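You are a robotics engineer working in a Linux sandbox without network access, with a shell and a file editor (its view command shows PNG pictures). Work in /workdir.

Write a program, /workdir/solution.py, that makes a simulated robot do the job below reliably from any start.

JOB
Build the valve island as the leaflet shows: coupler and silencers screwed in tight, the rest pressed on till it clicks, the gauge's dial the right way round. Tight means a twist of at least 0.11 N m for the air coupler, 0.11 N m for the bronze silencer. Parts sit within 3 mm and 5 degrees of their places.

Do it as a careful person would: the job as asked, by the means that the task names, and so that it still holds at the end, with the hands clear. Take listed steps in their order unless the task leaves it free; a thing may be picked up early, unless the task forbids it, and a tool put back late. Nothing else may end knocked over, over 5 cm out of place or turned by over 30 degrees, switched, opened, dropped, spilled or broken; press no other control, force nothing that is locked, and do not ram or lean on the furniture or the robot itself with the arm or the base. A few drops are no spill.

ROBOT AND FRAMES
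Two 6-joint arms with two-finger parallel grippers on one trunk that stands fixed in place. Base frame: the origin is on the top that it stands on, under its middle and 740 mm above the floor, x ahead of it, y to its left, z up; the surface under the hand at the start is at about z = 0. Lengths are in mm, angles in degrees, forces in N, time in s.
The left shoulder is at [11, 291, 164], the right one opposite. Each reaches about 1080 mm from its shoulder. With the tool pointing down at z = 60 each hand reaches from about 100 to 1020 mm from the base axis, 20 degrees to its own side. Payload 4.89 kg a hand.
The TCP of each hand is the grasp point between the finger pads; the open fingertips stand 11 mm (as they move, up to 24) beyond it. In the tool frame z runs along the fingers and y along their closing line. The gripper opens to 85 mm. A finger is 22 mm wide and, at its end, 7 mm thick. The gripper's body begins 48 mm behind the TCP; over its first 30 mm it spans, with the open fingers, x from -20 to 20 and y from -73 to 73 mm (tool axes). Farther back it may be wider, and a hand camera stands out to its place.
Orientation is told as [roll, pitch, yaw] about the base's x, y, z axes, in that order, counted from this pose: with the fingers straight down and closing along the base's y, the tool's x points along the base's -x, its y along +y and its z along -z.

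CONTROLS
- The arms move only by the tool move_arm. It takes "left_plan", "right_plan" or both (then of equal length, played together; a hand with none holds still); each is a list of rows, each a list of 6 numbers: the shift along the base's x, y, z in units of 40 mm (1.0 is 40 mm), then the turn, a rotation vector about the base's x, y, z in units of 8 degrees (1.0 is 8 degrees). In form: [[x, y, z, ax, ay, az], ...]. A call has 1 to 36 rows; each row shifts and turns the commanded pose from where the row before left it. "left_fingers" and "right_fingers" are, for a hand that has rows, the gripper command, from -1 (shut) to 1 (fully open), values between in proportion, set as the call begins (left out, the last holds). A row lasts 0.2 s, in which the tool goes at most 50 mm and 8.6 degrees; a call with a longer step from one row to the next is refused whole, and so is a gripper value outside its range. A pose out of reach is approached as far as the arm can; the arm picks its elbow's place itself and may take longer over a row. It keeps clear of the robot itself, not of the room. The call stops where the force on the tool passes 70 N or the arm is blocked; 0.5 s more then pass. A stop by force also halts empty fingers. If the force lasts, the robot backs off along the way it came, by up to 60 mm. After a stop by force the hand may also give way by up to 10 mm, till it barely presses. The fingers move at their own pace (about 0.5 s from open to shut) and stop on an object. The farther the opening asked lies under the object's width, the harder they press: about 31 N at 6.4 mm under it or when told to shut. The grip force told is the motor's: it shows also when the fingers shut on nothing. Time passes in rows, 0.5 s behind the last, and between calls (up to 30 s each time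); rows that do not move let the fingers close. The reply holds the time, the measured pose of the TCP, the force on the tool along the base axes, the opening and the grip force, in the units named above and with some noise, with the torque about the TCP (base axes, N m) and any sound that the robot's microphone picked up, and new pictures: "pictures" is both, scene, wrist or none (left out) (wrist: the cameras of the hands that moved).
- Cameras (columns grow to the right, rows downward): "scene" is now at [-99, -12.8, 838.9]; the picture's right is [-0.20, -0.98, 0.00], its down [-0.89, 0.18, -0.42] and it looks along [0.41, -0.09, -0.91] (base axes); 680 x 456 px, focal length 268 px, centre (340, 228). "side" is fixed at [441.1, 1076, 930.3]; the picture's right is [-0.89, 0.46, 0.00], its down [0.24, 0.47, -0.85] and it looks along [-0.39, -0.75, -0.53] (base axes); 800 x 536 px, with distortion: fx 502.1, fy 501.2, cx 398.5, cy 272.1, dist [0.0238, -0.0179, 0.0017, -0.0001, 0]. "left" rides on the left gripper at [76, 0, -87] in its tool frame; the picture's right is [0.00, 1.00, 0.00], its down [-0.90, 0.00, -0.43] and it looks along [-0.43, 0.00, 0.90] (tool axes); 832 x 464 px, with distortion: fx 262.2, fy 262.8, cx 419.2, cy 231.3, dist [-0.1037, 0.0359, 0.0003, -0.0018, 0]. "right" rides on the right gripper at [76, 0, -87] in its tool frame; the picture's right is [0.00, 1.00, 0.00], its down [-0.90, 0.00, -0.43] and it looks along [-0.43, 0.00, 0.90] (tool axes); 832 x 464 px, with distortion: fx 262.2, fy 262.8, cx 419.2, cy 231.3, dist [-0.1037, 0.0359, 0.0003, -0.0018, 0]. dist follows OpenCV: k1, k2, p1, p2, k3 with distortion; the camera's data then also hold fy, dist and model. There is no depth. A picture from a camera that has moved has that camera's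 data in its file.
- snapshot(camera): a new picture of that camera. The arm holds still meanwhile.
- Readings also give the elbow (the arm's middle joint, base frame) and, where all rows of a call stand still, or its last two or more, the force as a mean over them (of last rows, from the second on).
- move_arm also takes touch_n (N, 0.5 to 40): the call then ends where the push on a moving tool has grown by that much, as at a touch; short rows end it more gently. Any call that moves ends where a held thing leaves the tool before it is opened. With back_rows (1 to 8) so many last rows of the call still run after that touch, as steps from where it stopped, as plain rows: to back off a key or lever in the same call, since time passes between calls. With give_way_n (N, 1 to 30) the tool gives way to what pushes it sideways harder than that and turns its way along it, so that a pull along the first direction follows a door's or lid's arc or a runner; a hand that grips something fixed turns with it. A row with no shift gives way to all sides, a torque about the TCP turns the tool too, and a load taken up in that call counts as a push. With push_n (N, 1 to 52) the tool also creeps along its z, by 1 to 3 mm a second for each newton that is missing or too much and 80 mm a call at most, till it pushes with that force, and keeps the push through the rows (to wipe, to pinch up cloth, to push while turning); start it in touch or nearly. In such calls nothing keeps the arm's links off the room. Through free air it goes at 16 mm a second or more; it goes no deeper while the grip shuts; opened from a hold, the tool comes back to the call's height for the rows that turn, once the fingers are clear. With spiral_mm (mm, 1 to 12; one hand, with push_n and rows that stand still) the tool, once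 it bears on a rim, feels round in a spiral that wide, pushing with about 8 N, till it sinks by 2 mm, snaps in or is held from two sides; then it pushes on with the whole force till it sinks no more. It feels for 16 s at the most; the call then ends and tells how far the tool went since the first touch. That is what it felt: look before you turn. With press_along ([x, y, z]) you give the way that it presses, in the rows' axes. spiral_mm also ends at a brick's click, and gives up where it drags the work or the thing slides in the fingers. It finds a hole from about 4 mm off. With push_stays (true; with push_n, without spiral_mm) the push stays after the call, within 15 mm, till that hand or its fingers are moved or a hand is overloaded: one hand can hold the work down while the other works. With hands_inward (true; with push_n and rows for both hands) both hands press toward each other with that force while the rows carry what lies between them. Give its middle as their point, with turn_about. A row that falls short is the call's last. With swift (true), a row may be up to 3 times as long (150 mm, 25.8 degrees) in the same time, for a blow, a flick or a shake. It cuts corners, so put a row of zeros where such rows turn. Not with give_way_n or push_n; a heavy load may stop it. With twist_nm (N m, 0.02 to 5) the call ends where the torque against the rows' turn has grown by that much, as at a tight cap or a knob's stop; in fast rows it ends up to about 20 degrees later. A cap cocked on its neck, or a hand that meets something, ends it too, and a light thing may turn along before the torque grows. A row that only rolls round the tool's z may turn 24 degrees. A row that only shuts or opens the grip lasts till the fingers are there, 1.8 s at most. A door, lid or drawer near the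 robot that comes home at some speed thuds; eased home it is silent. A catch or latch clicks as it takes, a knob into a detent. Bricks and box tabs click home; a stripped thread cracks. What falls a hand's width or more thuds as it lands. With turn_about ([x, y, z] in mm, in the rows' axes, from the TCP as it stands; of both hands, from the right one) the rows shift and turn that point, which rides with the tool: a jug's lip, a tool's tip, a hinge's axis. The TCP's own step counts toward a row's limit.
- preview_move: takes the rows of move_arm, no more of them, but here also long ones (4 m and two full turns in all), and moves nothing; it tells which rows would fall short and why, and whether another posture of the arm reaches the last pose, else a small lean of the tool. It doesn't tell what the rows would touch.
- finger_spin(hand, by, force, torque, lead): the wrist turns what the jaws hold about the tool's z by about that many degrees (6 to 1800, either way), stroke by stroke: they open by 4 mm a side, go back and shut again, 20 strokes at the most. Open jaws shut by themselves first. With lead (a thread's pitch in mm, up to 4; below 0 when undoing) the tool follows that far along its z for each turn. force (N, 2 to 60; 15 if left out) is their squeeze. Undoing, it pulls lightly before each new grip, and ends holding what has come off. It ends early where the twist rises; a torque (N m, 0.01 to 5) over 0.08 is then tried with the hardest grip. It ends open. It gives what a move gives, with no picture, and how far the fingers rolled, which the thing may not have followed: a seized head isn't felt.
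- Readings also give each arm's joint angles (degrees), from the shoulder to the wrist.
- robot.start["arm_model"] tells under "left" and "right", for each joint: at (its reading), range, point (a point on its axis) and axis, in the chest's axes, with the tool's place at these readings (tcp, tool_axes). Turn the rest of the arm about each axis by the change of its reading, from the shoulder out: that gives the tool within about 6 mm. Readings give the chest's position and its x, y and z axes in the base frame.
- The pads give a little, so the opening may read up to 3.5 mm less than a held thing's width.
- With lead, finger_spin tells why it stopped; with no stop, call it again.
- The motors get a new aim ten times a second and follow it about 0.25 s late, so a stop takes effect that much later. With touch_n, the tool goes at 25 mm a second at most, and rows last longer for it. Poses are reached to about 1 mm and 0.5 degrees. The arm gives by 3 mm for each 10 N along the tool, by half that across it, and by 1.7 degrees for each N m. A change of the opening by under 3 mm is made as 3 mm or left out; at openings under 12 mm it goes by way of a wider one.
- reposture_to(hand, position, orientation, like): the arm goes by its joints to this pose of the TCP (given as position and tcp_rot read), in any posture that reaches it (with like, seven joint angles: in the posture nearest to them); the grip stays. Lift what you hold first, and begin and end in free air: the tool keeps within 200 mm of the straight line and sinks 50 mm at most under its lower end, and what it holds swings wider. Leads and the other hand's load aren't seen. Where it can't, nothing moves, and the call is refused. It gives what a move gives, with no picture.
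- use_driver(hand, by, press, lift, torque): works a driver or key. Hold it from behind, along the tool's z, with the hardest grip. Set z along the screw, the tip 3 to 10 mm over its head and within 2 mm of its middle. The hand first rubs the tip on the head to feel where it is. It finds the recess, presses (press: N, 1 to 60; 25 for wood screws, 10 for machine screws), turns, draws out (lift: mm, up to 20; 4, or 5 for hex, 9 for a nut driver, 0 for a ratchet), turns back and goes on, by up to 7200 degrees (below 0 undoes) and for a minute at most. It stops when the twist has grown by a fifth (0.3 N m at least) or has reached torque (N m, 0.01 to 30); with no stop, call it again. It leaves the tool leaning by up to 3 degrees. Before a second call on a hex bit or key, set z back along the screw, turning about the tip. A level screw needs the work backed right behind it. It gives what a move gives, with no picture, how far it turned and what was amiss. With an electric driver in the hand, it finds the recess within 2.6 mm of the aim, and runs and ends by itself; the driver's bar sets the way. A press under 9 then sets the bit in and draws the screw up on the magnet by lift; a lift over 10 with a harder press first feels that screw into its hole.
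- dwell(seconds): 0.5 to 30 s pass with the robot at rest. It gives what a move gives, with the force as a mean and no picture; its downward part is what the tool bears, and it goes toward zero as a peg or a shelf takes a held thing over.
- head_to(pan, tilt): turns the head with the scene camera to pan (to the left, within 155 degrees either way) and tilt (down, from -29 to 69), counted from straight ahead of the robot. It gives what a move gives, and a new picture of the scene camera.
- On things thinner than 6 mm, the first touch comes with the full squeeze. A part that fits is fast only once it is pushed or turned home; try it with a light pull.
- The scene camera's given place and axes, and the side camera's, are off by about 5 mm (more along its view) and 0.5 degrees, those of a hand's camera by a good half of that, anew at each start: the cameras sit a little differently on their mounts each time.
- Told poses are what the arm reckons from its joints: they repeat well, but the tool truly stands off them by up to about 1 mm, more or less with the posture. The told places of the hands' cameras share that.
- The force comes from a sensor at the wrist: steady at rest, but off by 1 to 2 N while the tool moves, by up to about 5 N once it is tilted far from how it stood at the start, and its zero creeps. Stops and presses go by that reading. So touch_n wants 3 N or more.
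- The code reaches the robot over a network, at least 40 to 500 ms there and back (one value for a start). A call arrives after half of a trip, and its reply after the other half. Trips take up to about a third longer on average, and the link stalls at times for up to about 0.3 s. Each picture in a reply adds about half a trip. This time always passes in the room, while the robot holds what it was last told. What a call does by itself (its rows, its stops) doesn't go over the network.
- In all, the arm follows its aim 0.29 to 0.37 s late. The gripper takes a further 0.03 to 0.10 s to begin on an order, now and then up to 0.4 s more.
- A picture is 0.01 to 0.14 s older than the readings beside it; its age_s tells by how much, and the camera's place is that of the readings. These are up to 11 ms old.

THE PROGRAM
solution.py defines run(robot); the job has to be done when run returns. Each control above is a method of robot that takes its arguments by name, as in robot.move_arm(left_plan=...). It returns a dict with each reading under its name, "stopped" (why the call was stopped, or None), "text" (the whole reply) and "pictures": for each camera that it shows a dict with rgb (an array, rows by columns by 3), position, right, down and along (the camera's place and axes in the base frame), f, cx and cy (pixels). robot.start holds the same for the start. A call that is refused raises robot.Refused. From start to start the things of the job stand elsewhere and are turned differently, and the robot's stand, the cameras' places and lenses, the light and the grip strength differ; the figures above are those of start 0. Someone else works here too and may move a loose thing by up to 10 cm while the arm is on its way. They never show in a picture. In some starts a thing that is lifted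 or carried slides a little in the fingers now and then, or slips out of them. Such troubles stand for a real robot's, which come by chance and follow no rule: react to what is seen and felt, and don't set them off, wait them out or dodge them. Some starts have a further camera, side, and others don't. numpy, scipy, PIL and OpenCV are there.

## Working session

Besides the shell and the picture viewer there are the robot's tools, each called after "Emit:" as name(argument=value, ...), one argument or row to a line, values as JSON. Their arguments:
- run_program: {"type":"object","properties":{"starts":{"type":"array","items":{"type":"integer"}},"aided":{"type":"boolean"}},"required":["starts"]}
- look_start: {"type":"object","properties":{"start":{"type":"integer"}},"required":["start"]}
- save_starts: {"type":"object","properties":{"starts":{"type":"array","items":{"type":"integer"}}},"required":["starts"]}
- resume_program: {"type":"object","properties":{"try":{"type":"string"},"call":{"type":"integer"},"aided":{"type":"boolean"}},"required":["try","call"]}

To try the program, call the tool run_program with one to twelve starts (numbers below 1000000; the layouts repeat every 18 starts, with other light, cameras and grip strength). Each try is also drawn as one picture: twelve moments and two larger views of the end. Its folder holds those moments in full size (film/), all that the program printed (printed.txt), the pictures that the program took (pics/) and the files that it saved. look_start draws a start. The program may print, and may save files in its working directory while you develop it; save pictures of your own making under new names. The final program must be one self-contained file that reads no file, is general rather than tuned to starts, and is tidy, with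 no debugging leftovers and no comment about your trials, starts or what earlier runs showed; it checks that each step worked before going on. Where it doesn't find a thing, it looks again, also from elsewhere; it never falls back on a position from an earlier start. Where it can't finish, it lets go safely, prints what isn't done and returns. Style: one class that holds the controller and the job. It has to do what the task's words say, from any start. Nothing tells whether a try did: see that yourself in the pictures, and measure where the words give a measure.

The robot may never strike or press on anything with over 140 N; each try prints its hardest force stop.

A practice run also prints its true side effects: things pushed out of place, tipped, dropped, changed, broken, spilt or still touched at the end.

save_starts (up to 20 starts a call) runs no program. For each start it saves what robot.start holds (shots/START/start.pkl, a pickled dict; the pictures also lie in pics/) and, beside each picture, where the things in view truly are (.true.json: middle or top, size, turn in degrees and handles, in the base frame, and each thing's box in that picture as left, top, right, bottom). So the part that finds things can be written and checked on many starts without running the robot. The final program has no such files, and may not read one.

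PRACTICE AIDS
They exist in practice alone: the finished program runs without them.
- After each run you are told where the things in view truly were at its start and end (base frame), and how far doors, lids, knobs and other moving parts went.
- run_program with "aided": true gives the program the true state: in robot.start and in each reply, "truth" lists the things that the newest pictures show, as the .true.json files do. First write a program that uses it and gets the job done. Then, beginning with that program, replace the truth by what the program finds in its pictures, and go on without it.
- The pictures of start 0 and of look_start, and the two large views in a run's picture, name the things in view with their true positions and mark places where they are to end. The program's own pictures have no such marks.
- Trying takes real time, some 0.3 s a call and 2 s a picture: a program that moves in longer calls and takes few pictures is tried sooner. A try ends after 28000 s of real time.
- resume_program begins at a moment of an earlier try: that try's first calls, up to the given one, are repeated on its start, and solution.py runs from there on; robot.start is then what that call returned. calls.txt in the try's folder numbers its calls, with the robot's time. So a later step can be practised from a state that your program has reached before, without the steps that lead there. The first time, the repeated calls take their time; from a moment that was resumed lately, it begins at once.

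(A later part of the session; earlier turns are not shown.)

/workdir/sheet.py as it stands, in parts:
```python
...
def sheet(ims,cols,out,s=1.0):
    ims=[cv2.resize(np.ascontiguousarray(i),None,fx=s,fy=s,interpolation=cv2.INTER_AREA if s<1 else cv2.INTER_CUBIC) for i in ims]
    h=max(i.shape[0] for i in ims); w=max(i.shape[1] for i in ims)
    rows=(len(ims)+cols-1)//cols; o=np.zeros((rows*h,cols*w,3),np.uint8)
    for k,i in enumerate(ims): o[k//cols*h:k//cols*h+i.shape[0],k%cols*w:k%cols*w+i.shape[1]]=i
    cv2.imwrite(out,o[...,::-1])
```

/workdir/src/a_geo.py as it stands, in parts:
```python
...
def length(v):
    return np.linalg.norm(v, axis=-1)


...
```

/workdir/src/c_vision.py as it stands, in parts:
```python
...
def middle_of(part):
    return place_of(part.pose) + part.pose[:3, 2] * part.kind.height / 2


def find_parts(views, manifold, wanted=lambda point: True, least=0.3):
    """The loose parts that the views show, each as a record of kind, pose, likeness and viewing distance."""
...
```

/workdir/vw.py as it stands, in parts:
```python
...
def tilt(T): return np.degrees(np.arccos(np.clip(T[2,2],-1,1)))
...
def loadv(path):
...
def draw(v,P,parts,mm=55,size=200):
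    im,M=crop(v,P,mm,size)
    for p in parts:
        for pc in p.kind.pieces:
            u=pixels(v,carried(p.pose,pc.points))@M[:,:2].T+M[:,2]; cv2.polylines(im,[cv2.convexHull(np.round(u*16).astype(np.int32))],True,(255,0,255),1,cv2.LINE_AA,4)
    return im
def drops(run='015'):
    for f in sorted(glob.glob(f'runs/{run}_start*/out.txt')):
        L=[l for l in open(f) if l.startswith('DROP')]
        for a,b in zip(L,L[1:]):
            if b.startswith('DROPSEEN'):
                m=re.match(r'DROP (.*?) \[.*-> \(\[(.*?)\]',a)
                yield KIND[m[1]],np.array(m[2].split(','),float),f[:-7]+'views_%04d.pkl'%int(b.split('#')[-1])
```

```bash
cd /workdir; cat src/d_ctrl.py
```

```text
# ---------------------------------------------------------------------------------------------
# The controller and the job
# ---------------------------------------------------------------------------------------------

class ValveIslandBuilder:
    """Moves the arms, keeps track of the bench and builds the island."""

    def __init__(self, robot):
        self.robot = robot
        self.state = robot.start
        self.random = np.random.default_rng(0)
        self.mount = {hand: np.eye(4) for hand in MIRROR}
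        self.manifold = self.leaflet = None
        self.manifold_for = {}
        self.furniture, self.loose, self.fitted = [], [], []
        self.out = set(MIRROR)
        self.held = None
        self.clicked = False
        self.least_room = LEAST_ROOM
        self.grips = {kind.name: grips_for(kind) for kind in KINDS}

    # ----- readings and plain moves -----

    def tool(self, hand):
        pose = shift(*self.state[hand + "_position"])
        pose[:3, :3] = Rotation.from_euler("xyz", self.state[hand + "_tcp_rot"], degrees=True).as_matrix()
        return pose @ TOOL_DOWN

    def joints(self, hand):
        return np.delete(np.array(self.state[hand + "_joint angles"], float), 2)

    def gap(self, hand):
        return min(max(self.state[hand + "_finger_gap"], 0.0), FULLY_OPEN)

    def play(self, hand, rows, gap=None, **options):
        """Plays rows of shifts and turns; tells whether all of them ran."""
        rows = (np.asarray(rows, float) / [40, 40, 40, 8, 8, 8]).tolist()
        if gap is not None:
            options[hand + "_fingers"] = 2 * min(gap / FULLY_OPEN, 1) - 1
        for first in range(0, len(rows), 36):
            self.state = self.robot.move_arm(**{hand + "_plan": rows[first:first + 36]}, **options)
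            heard = str(self.state.get("heard"))
            self.clicked = (self.clicked or "snap" in heard) and not heard.endswith("pop")
            if self.state["stopped"] or any("out of reach" in key for key in self.state):
                return False
        return True

    def glide(self, hand, goal, stride=25.0, **options):
        """Goes straight to a pose."""
        moved, turned = step_between(self.tool(hand), goal)
        count = max(1, math.ceil(length(moved) / stride), math.ceil(length(turned) / 6))
        return self.play(hand, [np.append(moved, turned) / count] * count, **options)

    def rise(self, hand, height, **options):
        return self.glide(hand, shift(z=height) @ self.tool(hand), **options)

    def lower(self, hand, goal, slowly_from):
        """Goes down toward a pose till the tool touches something; tells how far over the pose that is."""
        if self.glide(hand, shift(z=slowly_from) @ goal, touch_n=4):
            self.glide(hand, shift(z=-5) @ goal, 2.5, touch_n=3.5)
        return self.tool(hand)[2, 3] - goal[2, 3]

    def set_fingers(self, hand, gap):
        self.play(hand, np.zeros((2, 6)), gap=gap)

    # ----- keeping clear of things -----

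    def obstacles(self):
        return self.furniture + [box for part in self.loose + self.fitted for box in part.solids]

    def forget(self, parts):
        self.loose = [part for part in self.loose if all(part is not other for other in parts)]

    def clearance(self, hand, joints, gap, more=()):
        """For each set of joint angles: the room left to all things, the lowest point's height, and
        what is to spare before the robot is too near to itself. More points may ride with the tool.
        """
        room, lowest, to_spare = np.full((3, len(joints)), -99.0)
        valid = np.flatnonzero(np.isfinite(joints).all(-1))
        if not len(valid):
            return room, lowest, to_spare
        tool, links = arm_shape(hand, joints[valid], gap)
        other = OTHER[hand]
        others = MAST + list(arm_shape(other, self.joints(other) if self.manifold is None else PARKED)[1].values())
        others = [np.array(column, float)[:, None] for column in zip(*others)]
        spare = [length((links["wrist 3"][0] - SHOULDER[hand])[:, :2]) - 125]
        spare += [capsule_gap(links[a], links[b]) - kept + 6 for a, b, kept in OWN_GAPS]
        spare += [capsule_gap(link, others).min(0) - 22 for link in list(links.values())[2:]]
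        to_spare[valid] = np.min(spare, 0)
        free = to_spare[valid] > -10
        if not free.any():
            return room, lowest, to_spare
        balls = np.concatenate([hand_balls(gap), np.pad(np.reshape(more, (-1, 3)), ((0, 0), (0, 1)))])
        points, radii = [carried(tool[free], balls[:, :3])], [balls[:, 3]]
        for name, count, first, last in LINK_BALLS:
            start, end, radius = links[name]
            points.append(start[free, None] + (end - start)[free, None] * np.linspace(first, last, count)[:, None])
            radii.append(np.full(count, radius + 10))
        points, radii = np.concatenate(points, 1), np.concatenate(radii)
        lows, highs = (points - radii[:, None]).min(1), (points + radii[:, None]).max(1)
        bottoms, nearest = points[..., 2] - radii, np.full(points.shape[:2], 20.0)
        for box in self.obstacles():
            reach = np.abs(box.pose[:3, :3]) @ box.half + 20
            low, high = place_of(box.pose) - reach, place_of(box.pose) + reach
            poses = np.flatnonzero(((lows < high) & (highs > low)).all(1))
            pose, ball = np.nonzero(bottoms[poses] < high[2])
            near = poses[pose], ball
            nearest[near] = np.minimum(nearest[near], distance_to(box, points[near]) - radii[ball])
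        room[valid[free]], lowest[valid[free]] = nearest.min(1), bottoms.min(1)
        return room, lowest, to_spare

    def route(self, hand, goal, gap):
        """The shortest free way to the goal's joint angles among a few by way of raised poses, or None."""
        start, load = self.joints(hand), ()
        if self.held is not None:
            load = carried(inverse(self.held.grip), np.concatenate([piece.points for piece in self.held.kind.pieces]))

        def vias(q):
            pose = arm_shape(hand, q)[0]
            outward = (place_of(pose) - SHOULDER[hand])[:2] / length((place_of(pose) - SHOULDER[hand])[:2])
            offsets = [(0, 0, 35), (0, 0, 80), (0, 0, 160), (90, 0, 40), (190, 0, 120), (*70 * outward, 40), (*150 * outward, 80)]
            folded = [[q[0] - back, 0, bent, bent, 90, q[5]] for back, bent in ((0, 90), (0, 60), (35, 80))]
            return [q] + [via for via in [*joints_for(hand, shift(*np.transpose(offsets)) @ pose), *np.array(folded)]
                          if np.isfinite(via).all()]

        room, lowest, to_spare = np.min(self.clearance(hand, np.array([start, goal]), gap, load), 1)
        needed, known = [[np.clip(0.7 * room, 1, 14)], [np.clip(lowest - 12, 1, 75)], [np.clip(to_spare - 3, -5, 3)]], {}

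        def is_free(a, b):
            key = (a.tobytes(), b.tobytes())
            if a is not b and key not in known:
                joints = np.linspace(a, b, 4 * len(joint_path(hand, [a, b])))
                free = (np.array(self.clearance(hand, joints, gap, load)) >= needed).all(0)
                # A way that begins too near to something only has to get clear and stay so.
                known[key] = free[min(np.argmax(free), 7) if a is start else 0:].all()
            return a is b or known[key]

        ways = [(start, a, b, goal) for a in vias(start) for b in vias(goal)]
        ways.sort(key=lambda way: length(np.diff(way, axis=0) * [1, 1, 1, 0.4, 0.4, 0.3]).sum())
        for way in ways:
            if all(is_free(way[k], way[k + 1]) for k in (0, 2, 1)):
                return [start] + [b for a, b in zip(way, way[1:]) if a is not b]
        return None

    def travel(self, hand, goal, gap=None):
        """Takes the arm through free air to the goal's joint angles; tells whether it got there."""
        if goal is not PARKED and not self.park(OTHER[hand]):
            return False
        for _ in range(2):
            way = self.route(hand, goal, self.gap(hand) if gap is None else gap)
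            if way is None:
                return False
            poses, _ = arm_shape(hand, joint_path(hand, way))
            self.out.add(hand)
            self.play(hand, np.concatenate(step_between(poses[:-1], poses[1:]), -1), gap=gap)
            if self.held is not None and not self.holds():
                return False
            if np.abs(self.joints(hand) - goal).max() < 4:
                return True
        return False

    def park(self, hand):
        """Folds an arm up and back, away from the bench."""
        if hand in self.out and self.travel(hand, PARKED):
            self.out.discard(hand)
        return hand not in self.out

    def effort(self, hand, joints):
        """How far the arm has to go to each set of joint angles, a change of arms included."""
        if hand not in self.out:
            return 260 + 0.3 * np.abs(joints[..., 5])
        return length((joints - self.joints(hand)) * [1, 1, 1, 0.5, 0.5, 0.5])

    # ----- finding the fixture -----

    def clear_the_view(self):
        """Parks both arms, keeping above anything that may stand on the bench."""
        for hand in MIRROR:
            self.rise(hand, max(0.0, 400 - self.tool(hand)[2, 3]))
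        self.furniture = [solid(HERE, (420, -1500, 0), (1500, 1500, 290))]
        return all(self.park(hand) for hand in sorted(MIRROR, key=lambda hand: MIRROR[hand] * self.tool(hand)[1, 3]))

    def find_fixture(self):
        """Finds the manifold and the leaflet with the scene camera, turning the head where need be."""
        pan = self.state["head pan, tilt"][0]
        for pan, tilt in ((pan, 66), (0, 62), (-40, 62), (40, 62), (-20, 52), (20, 52)):
            self.state = self.robot.head_to(pan=pan, tilt=tilt)
            view = make_view(self.state["pictures"]["scene"])
            score, pose = match_manifold(view, (60, -700), (640, 700), np.arange(-45, 46, 3), 4.0)
            if score > 0.6:
                middle, yaw = pose[:2, 3], bearing(pose[:3, 0])
                _, self.manifold = match_manifold(view, middle - 10, middle + 10, yaw + np.arange(-2, 2.1, 0.5), 2.0)
                _, front = match_leaflet(view, self.manifold @ shift(200), 180)
                self.leaflet = inverse(self.manifold) @ front
                self.furnish()
                return True
        return False

    def furnish(self):
        """Puts the fixed things where the manifold's place says that they are."""
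        boxes = [MANIFOLD, RACK] + FOOT + PINS + SURROUNDINGS + leaflet_solids(self.leaflet)
        self.furniture = [placed(self.manifold, box) for box in boxes]

    def snapshot(self, hand):
        view = make_view(self.robot.snapshot(camera=hand)["pictures"][hand])
        view.pose, view.hand = view.told @ self.mount[hand], hand
        return view

    def look_at(self, target, distance, hands=MIRROR, slant=(0.0, 0.0), yaw=None, unlike=None):
        """Takes a picture of a point from above, or as near to the wished slant and yaw as an arm gets.

        With an earlier view as unlike, the camera keeps away from where it stood for that one.
        """
        around, tilt, roll, farther = grid(np.arange(0, 360, 45), (0, 12, 24, 36), np.arange(0, 360, 30), (0, 40))
        keep = (tilt > 0) | (around == 0)
        around, tilt, roll, farther = around[keep], tilt[keep], roll[keep], farther[keep]
        back = place_of(CAMERA_IN_TOOL)
        poses = (shift(*target) @ turn("z", around) @ turn("y", tilt) @ turn("z", roll - around) @ TOOL_DOWN
                 @ shift(0.1 * distance - back[0], 0, -back[2] - distance - farther))
        cost = 10 * length(tilt[:, None] * turn("z", around)[:, :2, 0] - slant) + 2 * farther
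        cost += self.random.uniform(0, 15, len(cost))
        if yaw is not None:
            cost += 2 * np.abs((roll - yaw + 180) % 360 - 180)
        if unlike is not None:
            cost += 15 * np.maximum(70 - length((place_of(poses @ CAMERA_IN_TOOL) - place_of(unlike.pose))[:, :2]), 0)
        choices = []
        for hand in hands:
            joints = joints_for(hand, poses)
            reached = np.flatnonzero(np.isfinite(joints).all(1))
            choices += zip(cost[reached] + 0.6 * self.effort(hand, joints[reached]), itertools.repeat(hand), joints[reached])
        choices.sort(key=lambda choice: choice[0])
        for first in range(0, len(choices), 40):
            some = choices[first:first + 40]
            free = {hand: np.min(self.clearance(hand, np.array([goal for *_, goal in some]), FULLY_OPEN), 0) > 14
                    for hand in {hand for _, hand, _ in some}}
            for hand, goal in [(hand, goal) for k, (_, hand, goal) in enumerate(some) if free[hand][k]][:2]:
                if self.travel(hand, goal, FULLY_OPEN):
                    return self.snapshot(hand)
        return None

    def calibrate(self, hand):
        """Finds how a hand's camera sits and where that arm has the manifold, from pictures of the ports."""
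        ports = np.column_stack([PORTS[:, :2], np.full(len(PORTS), MANIFOLD_TOP)])
        views = []
        for along, distance, slant, yaw in ((0, 250, (0, 0), 0), (90, 170, (0, 0), 0), (70, 200, (0, 24), 90),
                                            (0, 220, (-24, 0), 180), (-70, 200, (0, -24), -90), (-90, 170, (0, 0), 0)):
            target = carried(self.manifold, [[-10, along, MANIFOLD_TOP]])[0]
            views.append(self.look_at(target, distance, [hand], slant, yaw))
        views = [view for view in views if view is not None]

        def unpack(x):
            mount = shift(*x[:3])
            mount[:3, :3] = Rotation.from_rotvec(x[3:6], degrees=True).as_matrix()
            for view in views:
                view.pose = view.told @ mount
            return mount, shift(x[6], x[7], x[9]) @ turn("z", x[8])

        def errors(x):
            places = carried(unpack(x)[1], ports)
            return np.concatenate([pixels(view, places[k]) - seen for view, k, seen in sightings]
                                  + [x[:3] / 8, x[3:6], x[9:]])

        x = np.array([0, 0, 0, 0, 0, 0, *self.manifold[:2, 3], bearing(self.manifold[:3, 0]), 0])
        guesses = [match_manifold(view, x[6:8] - 30, x[6:8] + 30, x[8] + np.arange(-2, 3), 1.5)[1] for view in views]
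        for _ in range(3):
            sightings = [(view, k, find_port(view, place, PORTS[k, 2]))
                         for view, guess in zip(views, guesses) for k, place in enumerate(carried(guess, ports))]
            sightings = [sighting for sighting in sightings if sighting[2] is not None]
            if len(sightings) < 12:
                return False
            fit = least_squares(errors, x, loss="soft_l1", f_scale=0.5)
            x = fit.x
            guesses = [unpack(x)[1]] * len(views)
        if np.median(np.abs(fit.fun)) > 0.7:
            return False
        self.mount[hand], self.manifold = unpack(x)
        self.manifold_for[hand] = self.manifold
        self.furnish()
        return True

    # ----- finding the parts -----

    def study(self, target, distance, hands=MIRROR, unlike=None):
        """Like look_at, with the picture's colours read."""
        view = self.look_at(target, distance, hands, unlike=unlike)
        if view is not None:
            manifold = self.manifold_for.get(view.hand, self.manifold)
            screens = [placed(manifold, box) for box in SURROUNDINGS + leaflet_solids(self.leaflet)]
            screens += [Record(pose=box.pose, half=box.half + 2.5) for part in self.fitted for box in part.solids]
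            own, other = (list(arm_shape(hand, self.joints(hand))[1].values()) for hand in (view.hand, OTHER[view.hand]))
            read_colours(view, manifold, screens, MAST + own[:5] + other)
        return view

    def take_stock(self, views, wanted=lambda point: True, least=0.3):
        """Brings the list of loose parts up to date with what the views show."""
        gone = [part for part in self.loose if wanted(middle_of(part)) for seeing in
                [[view for view in views if shows(view, middle_of(part))]]
                if seeing and likeness(seeing, part.kind, part.pose) < -0.1]
        found = find_parts(views, self.manifold_for.get(views[0].hand, self.manifold), wanted, least)
        gone += [part for part in self.loose
                 if any(distance_to(box, middle_of(part)) < 3 for new in found for box in new.solids)]
        self.forget(gone)
        self.loose += found
        return found

    def survey(self, low, high, distance=310):
        """Looks over a part of the bench, told in the manifold's frame, and takes stock."""
        unseen = carried(self.manifold, plane(low, high, 0, 45).reshape(-1, 3) + self.random.uniform(0, 20, 3) * [1, 1, 0])
        unseen = unseen[np.min([distance_to(box, unseen) for box in self.furniture[-1:]], 0) > 15]
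        unseen = unseen[np.min([length((unseen - base)[:, :2]) for base in [0 * UP, *SHOULDER.values()]], 0) > 75]
        side, views = -1 if "right" in self.out else 1, []
        while len(unseen):
            first = unseen[np.argmax(side * unseen[:, 1] // 200 * 1000 - length(unseen - place_of(views[-1].pose) if views else unseen))]
            view = self.study(unseen[length(unseen - first) < 0.6 * distance].mean(0), distance)
            done = length(unseen - first) < 1
            if view is not None:
                views.append(view)
                done |= [shows(view, cell) and length(cell - place_of(view.pose)) < 1.35 * distance for cell in unseen]
            if done.sum() < 4:
                done |= length(unseen - first) < 100
            unseen = unseen[~done]
        return self.take_stock(views) if views else []

    def inspect(self, point, hands=MIRROR, distance=175):
        """Takes stock round a point from two near views; gives the parts that it found."""
        point = point * [1, 1, 0] + UP * max(point[2] - 15, 0)
        views = [self.study(point, distance, hands) or self.study(point, distance)]
        if views[0] is None:
            return []
        views.append(self.study(point, distance, [views[0].hand], unlike=views[0]))
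        return self.take_stock([view for view in views if view is not None],
                               lambda other: length(other - point) < distance - 25, 0.42)
```

```bash
cd /workdir; cat src/e_job.py; cat src/x_log.py src/x_drop.py; cat vw.py t10.py sh.py
```

```text
    # ----- planning -----

    def access(self, hand, kind, poses, chosen, spare):
        """For each chosen grip: the cost of the best way to have it on a part in one of the poses, and the tool's pose."""
        grips = self.grips[kind.name]
        tools = poses[:, None] @ grips.poses
        lean = np.degrees(np.arccos(np.clip(-tools[..., 2, 2], -1, 1)))
        askew = np.abs(tools[..., 2, 1])
        costs = np.full(lean.shape, np.inf)
        for width in np.unique(grips.widths[chosen]):
            where = np.flatnonzero(chosen & (grips.widths == width) & (lean < 63) & (askew < 0.28))
            some = tools.reshape(-1, 4, 4)[where]
            low, high = joints_for(hand, some), joints_for(hand, shift(z=HOVER) @ some)
            reached = np.abs(high - low).max(1) < 40
            where, low, high = where[reached], low[reached], high[reached]
            gap = min(width + spare, FULLY_OPEN)
            shut = np.stack(grid((-11, 0, 11), np.outer((-1, 1), (width / 2, width / 2 + 7.5)).ravel(), (fingertip(width),)), -1)
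            room, lowest, to_spare = self.clearance(hand, low, gap, shut)
            free = (room > self.least_room) & (lowest > 1) & (to_spare > 0)
            room_above, _, to_spare_above = self.clearance(hand, high[free], gap)
            to_spare[free] = np.minimum(to_spare[free], to_spare_above)
            free[free] = (room_above > 3) & (to_spare_above > 0)
            cost = 5 * np.maximum(5 - room, 0) + 5 * np.maximum(12 - to_spare, 0) + 0.03 * self.effort(hand, high)
            costs.flat[where[free]] = cost[free]
        costs += (lean / 14) ** 2 + 60 * askew + self.random.uniform(0, 2, costs.shape)
        return Record(costs=costs.min(0), tools=tools[costs.argmin(0), np.arange(len(grips.poses))])

    def picks(self, hand, kind, pose, chosen):
        """Like access, for taking a part: with the fingers well open or, where there is no room, barely so."""
        grips = self.grips[kind.name]
        wide = self.access(hand, kind, alike(kind, pose), chosen, 15)
        narrow = self.access(hand, kind, alike(kind, pose), chosen & (wide.costs.min() > 25), 6)
        tight = narrow.costs + 12 < wide.costs
        return Record(costs=np.where(tight, narrow.costs + 12, wide.costs) + grips.costs,
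                      gaps=grips.widths + np.where(tight, 6, 15),
                      tools=np.where(tight[:, None, None], narrow.tools, wide.tools))

    def best_move(self, kind, picks, places, final):
        """The cheapest move, as a record, given each hand's ways to take a part and to place it; or None."""
        grips, moves = self.grips[kind.name], []
        for hand in places:
            costs = picks[hand].costs + places[hand].costs
            k = costs.argmin()
            if np.isfinite(costs[k]):
                moves.append(Record(kind=kind, hand=hand, cost=costs[k], grip=grips.poses[k], width=grips.widths[k],
                                    gap=picks[hand].gaps[k], pick=picks[hand].tools[k], place=places[hand].tools[k],
                                    final=final))
        return min(moves, key=lambda move: move.cost, default=None)

    def free_spots(self, start, end):
        """Places on the mat with room round them, with their costs: the handiest between two points first."""
        spots = carried(self.manifold, plane((-260, -450), (280, 430), 0, 40).reshape(-1, 3))
        room = np.min([distance_to(box, spots + 10 * UP) for box in self.obstacles()], 0)
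        for base, radius in ((0 * UP, 90), (SHOULDER["left"], 110), (SHOULDER["right"], 110)):
            room = np.minimum(room, length((spots - base)[:, :2]) - radius)
        costs = 0.05 * length(spots - start) + 0.03 * length(spots - end) + 0.4 * np.maximum(85 - room, 0)
        costs += self.random.uniform(0, 3, len(spots))
        chosen = []
        for k in np.argsort(costs):
            if room[k] > 48 and all(length(spots[k] - spot) > 50 + 1.5 * len(chosen) for spot, _ in chosen):
                chosen.append((spots[k], costs[k]))
        return chosen

    def plan_rest(self, kind, pose, rests, chosen, home, then, enough):
        """The best move to a free spot, in one of some sets of poses there, from which a further plan (then) goes on."""
        picks = {hand: self.picks(hand, kind, pose, chosen) for hand in MIRROR}
        picks = {hand: way for hand, way in picks.items() if np.isfinite(way.costs).any()}
        spots = self.free_spots(place_of(pose), place_of(self.manifold @ home)) if picks else []
        moves = []
        for (spot, cost), rest in itertools.product(spots, rests):
            places = {hand: self.access(hand, kind, shift(*spot) @ rest, way.costs < np.sort(way.costs)[16], 8)
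                      for hand, way in picks.items()}
            move = self.best_move(kind, picks, places, False)
            following = move and then(move.place @ inverse(move.grip))
            if following:
                move.cost += cost + following.cost
                moves.append(move)
            if len(moves) == enough:
                break
        return min(moves, key=lambda move: move.cost, default=None)

    def plan_shift(self, part, home, then):
        """The best move that carries a part, as it lies, to a free spot."""
        as_it_lies = shift(*middle_of(part) * [-1, -1, 0]) @ part.pose
        rests = [turn("z", quarter + np.arange(-30, 31, 30)) @ as_it_lies for quarter in (0, 90, -90, 180)]
        return self.plan_rest(part.kind, part.pose, rests, self.grips[part.kind.name].leans >= 0, home, then, 2)

    def plan(self, part, home):
        """The first move on a part's way home: fit it, stand it on the mat, or lay it where that can be done."""
        kind, grips = part.kind, self.grips[part.kind.name]
        straight = (grips.leans <= (0 if kind.threaded else 30)) & ~grips.rough
        self.forget([part])
        homes = {hand: self.access(hand, kind, alike(kind, manifold @ home), straight, 8)
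                 for hand, manifold in self.manifold_for.items()}
        homes = {hand: way for hand, way in homes.items() if np.isfinite(way.costs).any()}
        for way in homes.values():
            way.costs += 0.5 * grips.leans + 0.3 * (grips.widths - kind.widths[0])

        def fit(pose):
            if pose[2, 2] < 0.95:
                return None
            picks = {hand: self.picks(hand, kind, pose, np.isfinite(way.costs)) for hand, way in homes.items()}
            return self.best_move(kind, picks, homes, True)

        def stand(pose, enough=1):
            rests = [turn("z", np.arange(0, 360, 20))]
            return self.plan_rest(kind, pose, rests, (grips.leans < 63) & ~grips.rough, home, fit, enough)

        move = (fit(part.pose) or stand(part.pose, 3) or self.plan_shift(part, home, stand)) if homes else None
        self.loose.append(part)
        return move

    def plan_clearing(self, part, home):
        """A move that takes a loose part's nearest neighbour out of the way, and that neighbour; or two Nones."""
        for other in sorted(self.loose, key=lambda other: length(middle_of(other) - middle_of(part))):
            if other is not part and min(distance_to(box, middle_of(part)) for box in other.solids) < 55:
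                self.forget([other])
                move = self.plan_shift(other, home, lambda pose: Record(cost=0))
                self.loose.append(other)
                if move:
                    return move, other
        return None, None

    # ----- handling a part -----

    def holds(self):
        return self.held is not None and -6 < self.gap(self.held.hand) - self.held.width < 2.5

    def come_over(self, hand, pose, gap=None):
        return self.travel(hand, joints_for(hand, shift(z=HOVER) @ pose), gap)

    def let_go(self, hand, gap):
        self.held = None
        self.set_fingers(hand, gap)
        self.rise(hand, HOVER)

    def pick(self, move):
        """Takes the part under the hand and lifts it; tells whether the hand has it."""
        hand = move.hand
        if self.glide(hand, move.pick, touch_n=6):
            if length(place_of(self.tool(hand) - move.pick)) > 0.8:
                self.glide(hand, move.pick)
            self.set_fingers(hand, 0)
            self.held = move
            if self.holds():
                self.rise(hand, HOVER)
                return self.holds()
        self.let_go(hand, move.gap)
        return False

    def put_down(self, move, pose, highest=9):
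        """Sets the held part down with the tool at a pose, unless something is in the way; tells whether it did."""
        if not self.come_over(move.hand, pose):
            return False
        if self.lower(move.hand, pose, 9) > highest or not self.holds():
            self.glide(move.hand, shift(z=HOVER) @ pose)
            return False
        self.let_go(move.hand, move.width + 8)
        self.loose.append(make_part(move.kind, pose @ inverse(move.grip), likeness=1.0))
        return True

    def feel_home(self, hand, force):
        """Presses the held part down, feeling round for its place; tells whether it has found it."""
        self.play(hand, np.zeros((3, 6)), push_n=force, spiral_mm=4, press_along=[0, 0, -1])
        return "two sides" in (self.state["stopped"] or "") and self.holds()

    def fit(self, move):
        """Puts the held part into its place and fastens it; tells whether it is fast."""
        if not self.come_over(move.hand, move.place):
            return False
        if self.lower(move.hand, move.place, 17) < 17 and self.holds():
            if self.screw_in(move) if move.kind.threaded else self.press_in(move):
                return True
        self.glide(move.hand, shift(z=HOVER) @ move.place)
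        return False

    def screw_in(self, move):
        """Screws the held part in till it is tight; if its thread doesn't run true, takes it out again."""
        hand, turned = move.hand, 0
        if not self.feel_home(hand, 8):
            return False
        for _ in range(12):
            self.state = self.robot.finger_spin(hand=hand, by=MOST_TURN + 60 - turned, lead=PITCH, torque=TIGHT)
            turned += self.state.get("fingers rolled", 0)
            if self.state["stopped"] or turned > MOST_TURN:
                break
        if "torque asked" in (self.state["stopped"] or "") and turned > LEAST_TURN:
            self.let_go(hand, move.width + 10)
            return True
        self.state = self.robot.finger_spin(hand=hand, by=-min(turned + 180, 1800), lead=-PITCH)
        self.set_fingers(hand, 0)
        return False

    def press_in(self, move):
        """Presses the held part on till it clicks, with the shut fingertips if it slides in the grip."""
        hand, self.clicked = move.hand, False
        for force in (38, 46):
            if not self.clicked and self.holds():
                self.feel_home(hand, force)
        if not self.clicked and self.tool(hand)[2, 3] > move.place[2, 3] + 3:
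            return False
        self.let_go(hand, move.width + 8)
        crown = carried(move.place @ inverse(move.grip), [move.kind.crown])[0]
        on_top = shift(*crown - place_of(move.place)) @ move.place @ shift(z=-fingertip(0))
        for force in (40, 50):
            if not self.clicked:
                self.glide(hand, shift(z=15) @ on_top, gap=0)
                if self.lower(hand, on_top, 10) > -4:
                    self.play(hand, np.zeros((5, 6)), push_n=force, press_along=[0, 0, -1])
                self.rise(hand, HOVER)
        return self.clicked

    # ----- the job -----

    def known(self, kind):
        return [part for part in self.loose if part.kind is kind]

    def search(self, kind, count, likely=()):
        """Looks round some likely points, then over ever more of the bench, till so many parts of a kind are known."""
        for point in likely:
            if len(self.known(kind)) < count:
                self.inspect(point * [1, 1, 0], distance=260)
        for region in SEARCHES:
            if len(self.known(kind)) < count:
                self.survey(*region)

    def locate(self, kind, home):
        """Chooses a loose part of a kind and looks at it from near by; gives it, or None if it isn't there."""
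        here = place_of(self.tool("left" if "left" in self.out else "right"))
        chosen = min(self.known(kind), key=lambda part: length(middle_of(part) - here) / 500 - part.pose[2, 2] / 2
                     - 3 * min(part.likeness, 0.55) + self.random.uniform(0, 0.1))
        move = self.plan(chosen, home)
        found = self.inspect(middle_of(chosen), [move.hand] if move else MIRROR)
        found = [part for part in found if part.kind is kind and length(middle_of(part) - middle_of(chosen)) < 45]
        chosen.likeness = min(chosen.likeness, 0.55) - 0.13
        if found or chosen.likeness < 0.2:
            self.forget([chosen])
        return min(found, key=lambda part: length(middle_of(part) - middle_of(chosen)), default=None)

    def recover(self, move):
        """After a move has failed: puts back what is still held, or looks for what got away."""
        count, stop = len(self.known(move.kind)) + 1, place_of(self.tool(move.hand))
        if self.holds() and self.put_down(move, move.pick, HOVER):
            self.inspect(stop * [1, 1, 0], distance=220)
        elif self.holds():
            self.lower(move.hand, shift(z=30 - self.tool(move.hand)[2, 3]) @ self.tool(move.hand), 20)
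            self.let_go(move.hand, move.width + 8)
        self.held = None
        self.search(move.kind, count, [(stop + place_of(move.pick)) / 2, stop, place_of(move.pick)])

    def do_step(self, kind, home):
        """Fits one part, with as many moves and new tries as that takes."""
        self.least_room = LEAST_ROOM
        for _ in range(24):
            self.search(kind, 1)
            if not self.known(kind):
                return False
            part = self.locate(kind, home)
            if part is None:
                continue
            move = self.plan(part, home)
            if move is None:
                move, part = self.plan_clearing(part, home)
            if move is None:
                self.least_room = max(self.least_room - 1, -4)
            elif self.come_over(move.hand, move.pick, move.gap):
                self.forget([part])
                if not (self.pick(move) and (self.fit(move) if move.final else self.put_down(move, move.place))):
                    self.recover(move)
                elif move.final:
                    self.fitted.append(make_part(kind, self.manifold @ home))
                    return True
        return False

    def build(self):
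        if self.clear_the_view() and self.find_fixture():
            for hand in ("left", "right"):
                self.calibrate(hand) or self.calibrate(hand)
            self.survey(*SEARCHES[0])
            for kind, x, y in STEPS:
                if not self.do_step(kind, shift(x, y, MANIFOLD_TOP - kind.sinks)):
                    break
        for hand in MIRROR:
            self.park(hand)
        if len(self.fitted) < len(STEPS):
            print("Not fitted:", ", ".join(kind.name for kind, _, _ in STEPS[len(self.fitted):]))


def run(robot):
    ValveIslandBuilder(robot).build()

import sys,time,pickle,os
np.set_printoptions(suppress=True,precision=1,linewidth=200)
class Logged:
    def __init__(s,robot):
        s.r=robot; s.start=robot.start; s.Refused=robot.Refused; s.n=0; s.truth=[]; s.pics=[]; s.t=0
    def __getattr__(s,name):
        f=getattr(s.r,name)
        def call(**k):
            r=f(**k); s.n+=1; s.t=r.get('time_s',s.t)
            if name=='snapshot':
                s.truth=r.get('truth') or []; s.last=r['pictures'][k['camera']]; return r
            h=k.get('hand') or ('left' if 'left_plan' in k else 'right')
            pl=np.array(k.get(h+'_plan',[[0]*6]))
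            opt={a:(round(float(b),2) if isinstance(b,float) else b) for a,b in k.items() if 'plan' not in a and a!='hand'}
            known=('time_s','stopped','text','pictures','truth','chest position','chest axes','head pan, tilt')
            extra={a[:60]:b for a,b in r.items() if a not in known and not a.startswith(('left_','right_','stopped in')) and 'joints allow' not in a and 'hardest' not in a}
            stopped=(r['stopped'] or '').split('; the commanded')[0].replace('the force on the tool changed by as much as was asked','TOUCH').replace('it sank and bears again, or is held from two sides','SANK').replace('stopped in ','')
            opt.pop('press_along',0)
            print('    #%d %.0f %s %s n%d d%s %s -> p%s r%s F%s g%.1f %s %s'%(s.n,r['time_s'],name[:4],h[0],len(pl),40*pl.sum(0)[:3],opt or '',np.array(r[h+'_position']),np.array(r[h+'_tcp_rot']),np.array(r[h+'_wrist_force']),r[h+'_finger_gap'],stopped,extra or ''))
            return r
        return call
def tilt(T): return np.degrees(np.arccos(np.clip(T[2,2],-1,1)))
def show(x):
    if isinstance(x,Record) and hasattr(x,'pick'): return '[%s %s w%.0f gap%.0f cost%.0f pick%s lean%.0f place%s lean%.0f grip%s %s]'%(x.kind.name,x.hand,x.width,x.gap,x.cost,x.pick[:3,3],180-tilt(x.pick),x.place[:3,3],180-tilt(x.place),x.grip[:3,3],'FINAL' if x.final else '')
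    if isinstance(x,Record) and hasattr(x,'solids'): return '<%s %s t%.0f y%.0f L%.2f>'%(x.kind.name,middle_of(x),tilt(x.pose),bearing(x.pose[:3,0]),getattr(x,'likeness',9))
    if isinstance(x,Record) and hasattr(x,'pieces'): return x.name
    if isinstance(x,(list,tuple)): return ' '.join(map(show,x))
    if isinstance(x,np.ndarray) and x.shape==(4,4): return str(x[:3,3])
    return str(x)
def instrument(b,L):
    def wrap(name,args=False):
        f=getattr(b,name)
        def g(*a,**k):
            t=time.process_time()
            if args: print('%.0f > %s %s'%(L.t,name,show(a)))
            r=f(*a,**k)
            if name=='route':
                if r is None: print('%.0f NOROUTE %s %s -> %s'%(L.t,a[0],b.joints(a[0]),a[1]))
                return r
            print('%.0f %s = %s (cpu %.1f, #%d)'%(L.t,name,show(r),time.process_time()-t,L.n))
            if name=='inspect':
                for p in r:
                    c=[t for t in L.truth if length(np.array(t['centre'])-middle_of(p))<15]
                    print('      truth',p.kind.name,[(t['name'],middle_of(p)-t['centre']) for t in c] if L.truth else '')
            return r
        setattr(b,name,g)
    study,stock=b.study,b.take_stock
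    def study2(*a,**k):
        v=study(*a,**k)
        if v is not None:
            p=L.last; v.raw=dict(pic={k:p[k] for k in p if k!='rgb'},png=cv2.imencode('.png',p['rgb'][:290])[1],pose=v.pose,hand=v.hand,joints={h:b.joints(h) for h in MIRROR},truth=L.truth,n=L.n)
        return v
    def stock2(views,*a):
        before=[(p.kind.name,p.pose) for p in b.loose]; r=stock(views,*a)
        pickle.dump(dict(views=[v.raw for v in views],man=b.manifold_for,leaflet=b.leaflet,fitted=[(p.kind.name,p.pose) for p in b.fitted],before=before,found=[(p.kind.name,p.pose,p.likeness) for p in r],close=bool(a)),open('views_%04d.pkl'%L.n,'wb'))
        return r
    b.study,b.take_stock=study2,stock2
    for n in 'clear_the_view find_fixture calibrate survey plan plan_clearing pick put_down fit recover route'.split(): wrap(n)
    for n in 'inspect do_step'.split(): wrap(n,True)
def logged(robot):
    sys.stdout=open("out.txt","w",buffering=1)
    L=Logged(robot); b=ValveIslandBuilder(L); instrument(b,L); return b,L
def run(robot):
    b,L=logged(robot)
    b.build()
    print('END',L.t,'cpu',time.process_time(),'fitted',len(b.fitted))

def run(robot):
    b,L=logged(robot)
    b.clear_the_view(); b.find_fixture()
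    for hand in ('left','right'): b.calibrate(hand)
    b.survey(*SEARCHES[0])
    rng=np.random.default_rng(int(abs(robot.start['left_position'][0])*10))
    names={'gauge':'gauge','silencer':'silencer','coupler':'coupler','fitting':'fitting','orange valve':'orange'}
    for kind,times in ((GAUGE,3),(FITTING,3),(ORANGE_VALVE,3),(SILENCER,2),(COUPLER,2)):
        x,y=[s[1:] for s in STEPS if s[0] is kind][0]; home=shift(x,y,36-kind.sinks)
        for k in range(times):
            if not b.known(kind): break
            part=b.locate(kind,home)
            move=part and b.plan(part,home)
            if not move or not b.come_over(move.hand,move.pick,move.gap): continue
            b.forget([part])
            if not b.pick(move): b.recover(move); continue
            if not move.final and k==0 and kind.round:
                b.put_down(move,move.place) or b.recover(move); continue
            h=move.hand; way=b.route(h,joints_for(h,shift(z=HOVER)@move.place),move.width)
            if way is None: b.recover(move); continue
            poses,_=arm_shape(h,joint_path(h,way)); rows=np.concatenate(step_between(poses[:-1],poses[1:]),-1)
            n=int(rng.integers(0,len(rows)))
            if n: b.play(h,rows[:n])
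            at=b.tool(h)@inverse(move.grip); b.held=None
            b.play(h,rows[n:n+3],gap=85); b.rise(h,40)
            old=[middle_of(p) for p in b.known(kind)]
            b.study(place_of(at)*[1,1,0],330)
            c=[t for t in L.truth if names[kind.name] in t['name'] and all(length(np.array(t['centre'])-o)>15 for o in old)]
            c=min(c,key=lambda t:length(np.array(t['centre'])-place_of(at)),default=None)
            print('DROP',kind.name,at[:3,3],'tilt %.0f'%tilt(at),'->',c and (c['centre'],c.get('size')),'#%d'%L.n)
            if c:
                r=b.inspect(np.array(c['centre'],float)); print('DROPSEEN',show([p for p in r if length(middle_of(p)-c['centre'])<25]),'#%d'%L.n)
import pickle,glob,os,re
for f in 'src/a_geo src/b_model src/c_vision'.split(): exec(open(f'/workdir/{f}.py').read())
from sheet import sheet
np.set_printoptions(suppress=True,precision=1,linewidth=200)
KIND={k.name:k for k in KINDS}
def tilt(T): return np.degrees(np.arccos(np.clip(T[2,2],-1,1)))
def show(p): return '<%s %s t%.0f y%.0f L%.2f>'%(p.kind.name,middle_of(p),tilt(p.pose),bearing(p.pose[:3,2] if tilt(p.pose)>5 else p.pose[:3,0]),p.likeness)
def loadv(path):
    d=pickle.load(open(path,'rb')); vs=[]
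    for r in d['views']:
        p=dict(r['pic']); im=cv2.imdecode(r['png'],1); p['rgb']=np.concatenate([im,np.zeros((464-len(im),832,3),np.uint8)]); v=make_view(p); v.pose=r['pose']; v.hand=r['hand']; v.truth=r['truth']
        man=d['man'][v.hand]; screens=[placed(man,b) for b in SURROUNDINGS+leaflet_solids(d['leaflet'])]
        screens+=[Record(pose=b.pose,half=b.half+2.5) for n,P in d['fitted'] for b in make_part(KIND[n],P).solids]
        own,other=(list(arm_shape(h,r['joints'][h])[1].values()) for h in (v.hand,OTHER[v.hand]))
        read_colours(v,man,screens,MAST+own[:5]+other); vs.append(v)
    d['vs']=vs; d['M']=d['man'][vs[0].hand]; return d
def crop(v,P,mm=55,size=200):
    P=np.array(P,float); u=pixels(v,P); z=size/2/(mm*v.lens[0,0]/((P-place_of(v.pose))@v.pose[:3,2])); M=np.array([[z,0,size/2-u[0]*z],[0,z,size/2-u[1]*z]])
    return cv2.warpAffine(v.rgb,M,(size,size),flags=cv2.INTER_CUBIC),M
def draw(v,P,parts,mm=55,size=200):
    im,M=crop(v,P,mm,size)
    for p in parts:
        for pc in p.kind.pieces:
            u=pixels(v,carried(p.pose,pc.points))@M[:,:2].T+M[:,2]; cv2.polylines(im,[cv2.convexHull(np.round(u*16).astype(np.int32))],True,(255,0,255),1,cv2.LINE_AA,4)
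    return im
def drops(run='015'):
    for f in sorted(glob.glob(f'runs/{run}_start*/out.txt')):
        L=[l for l in open(f) if l.startswith('DROP')]
        for a,b in zip(L,L[1:]):
            if b.startswith('DROPSEEN'):
                m=re.match(r'DROP (.*?) \[.*-> \(\[(.*?)\]',a)
                yield KIND[m[1]],np.array(m[2].split(','),float),f[:-7]+'views_%04d.pkl'%int(b.split('#')[-1])
from vw import *
import sys
ims=[]
for f in sorted(glob.glob('runs/015*/views_*.pkl')):
    d=pickle.load(open(f,'rb'))
    if not d['close']: continue
    T=[t for t in d['views'][0]['truth'] if 'fitting' in t['name'] and t.get('tilt')==0]
    if not T: continue
    d=loadv(f)
    for t in T:
        c=np.array(t['centre']); vs=[v for v in d['vs'] if shows(v,c) and length(c-place_of(v.pose))<230]
        if len(vs)<2: continue
        k=FITTING; sc,st=refine([cut_out(v,c,k) for v in vs],k,np.array([*c,0,0,0]),(0,1)); P=part_pose(k,st); txt=''
        for v in vs:
            cu=cut_out(v,c,k); txt+=' |'+' '.join('%d:%.2f(%d)'%(pc.colour,cu.votes[pc.colour][m>0].mean(),m.sum()) for pc,m in outlines(cu,k,P) if m.any())
            ims.append(draw(v,c,[make_part(k,P)],28,140))
        print(f[9:],st[:2]-c[:2],'L%.2f'%likeness(vs,k,P),[round(l,2) for n,Q,l in d['found'] if length(Q[:2,3]-c[:2])<9],txt)
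sheet(ims,8,'v/a.png')
import sys,re
# usage: sh.py run first last
f=open('runs/%s/out.txt'%sys.argv[1]).read().split('\n'); a,b=int(sys.argv[2]),int(sys.argv[3]); n=0
for l in f:
    m=re.match(r'    #(\d+)',l)
    if m: n=int(m[1])
    if a<=n<=b:
        l=re.sub(r'''"(left|right) joints allow a turn about the tool's z of": \[[^]]*\],? ?''','',l)
        l=re.sub(r'stopped in row (\d+) \(\w+ hand\): the force on the tool changed.*?got',r'TOUCH\1',l).replace('np.float64','').replace('{}','').replace("'",'')
        print(re.sub(r'\s+',' ',l)[:int(sys.argv[4]) if len(sys.argv)>4 else 330])
```

```bash
cd /workdir; cat sheet.py; cat > t11.py <<'E'
from vw import *
import sys
ims=[]
for i,(k,c,f) in enumerate(drops()):
    d=loadv(f); t=min(d['views'][0]['truth'],key=lambda t:length(np.array(t['centre'])-c))
    found=find_parts(d['vs'],d['M'],lambda o:length(o-c)<60,0.42)
    near=[p for p in found if length(middle_of(p)-c)<25]
    ok=len(near)==1 and near[0].kind is k and length(middle_of(near[0])-c)<3.5 and abs(tilt(near[0].pose)-t.get('tilt',0))<15
    if not ok:
        print(i,f[9:],k.name,c,t.get('tilt'),' '.join(map(show,near)))
        for v in d['vs'][:2]:
            im=draw(v,c,near,42,150); cv2.putText(im,str(i),(3,14),0,0.5,(255,255,0),1); ims.append(im)
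print(i+1)
sheet(ims,10,'v/a.png')
E
time python t11.py
```

```text
import sys,pickle,cv2,numpy as np
def sheet(ims,cols,out,s=1.0):
    ims=[cv2.resize(np.ascontiguousarray(i),None,fx=s,fy=s,interpolation=cv2.INTER_AREA if s<1 else cv2.INTER_CUBIC) for i in ims]
    h=max(i.shape[0] for i in ims); w=max(i.shape[1] for i in ims)
    rows=(len(ims)+cols-1)//cols; o=np.zeros((rows*h,cols*w,3),np.uint8)
    for k,i in enumerate(ims): o[k//cols*h:k//cols*h+i.shape[0],k%cols*w:k%cols*w+i.shape[1]]=i
    cv2.imwrite(out,o[...,::-1])
1 start0/views_0098.pkl gauge [491.  41.  19.] 180 
7 start0/views_0216.pkl silencer [ 330. -361.   30.] 91 <silencer [ 330.3 -360.    10. ] t90 y-22 L0.85>
10 start10/views_0077.pkl gauge [ 449. -127.   17.] 90 
26 start2/views_0075.pkl gauge [405.  79.  12.] 61 
29 start2/views_0151.pkl orange valve [338. 300.  20.] 162 <coupler [336.8 299.4  11. ] t90 y-113 L0.60>
33 start3/views_0094.pkl gauge [420.  47.  12.] 61 
37 start3/views_0178.pkl orange valve [278. 219.  20.] 162 <coupler [275.5 223.4  11. ] t90 y29 L0.67>
40 start4/views_0080.pkl gauge [ 478. -179.   17.] 90 
46 start4/views_0218.pkl silencer [ 314. -247.   57.] 0 <silencer [ 321.7 -252.3   47. ] t43 y141 L0.62>
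47 start4/views_0249.pkl coupler [309. -22.  47.] 90 
48 start5/views_0076.pkl gauge [ 364. -297.   32.] 61 
55 start6/views_0082.pkl gauge [ 347. -236.   12.] 61 
63 start8/views_0099.pkl gauge [364.  24.  55.] 0 
70 start9/views_0111.pkl orange valve [443. 416.  20.] 162 <coupler [452.8 417.2  11. ] t90 y-146 L0.52>
73
real	0m28.767s
user	0m29.222s
sys	0m0.344s
```

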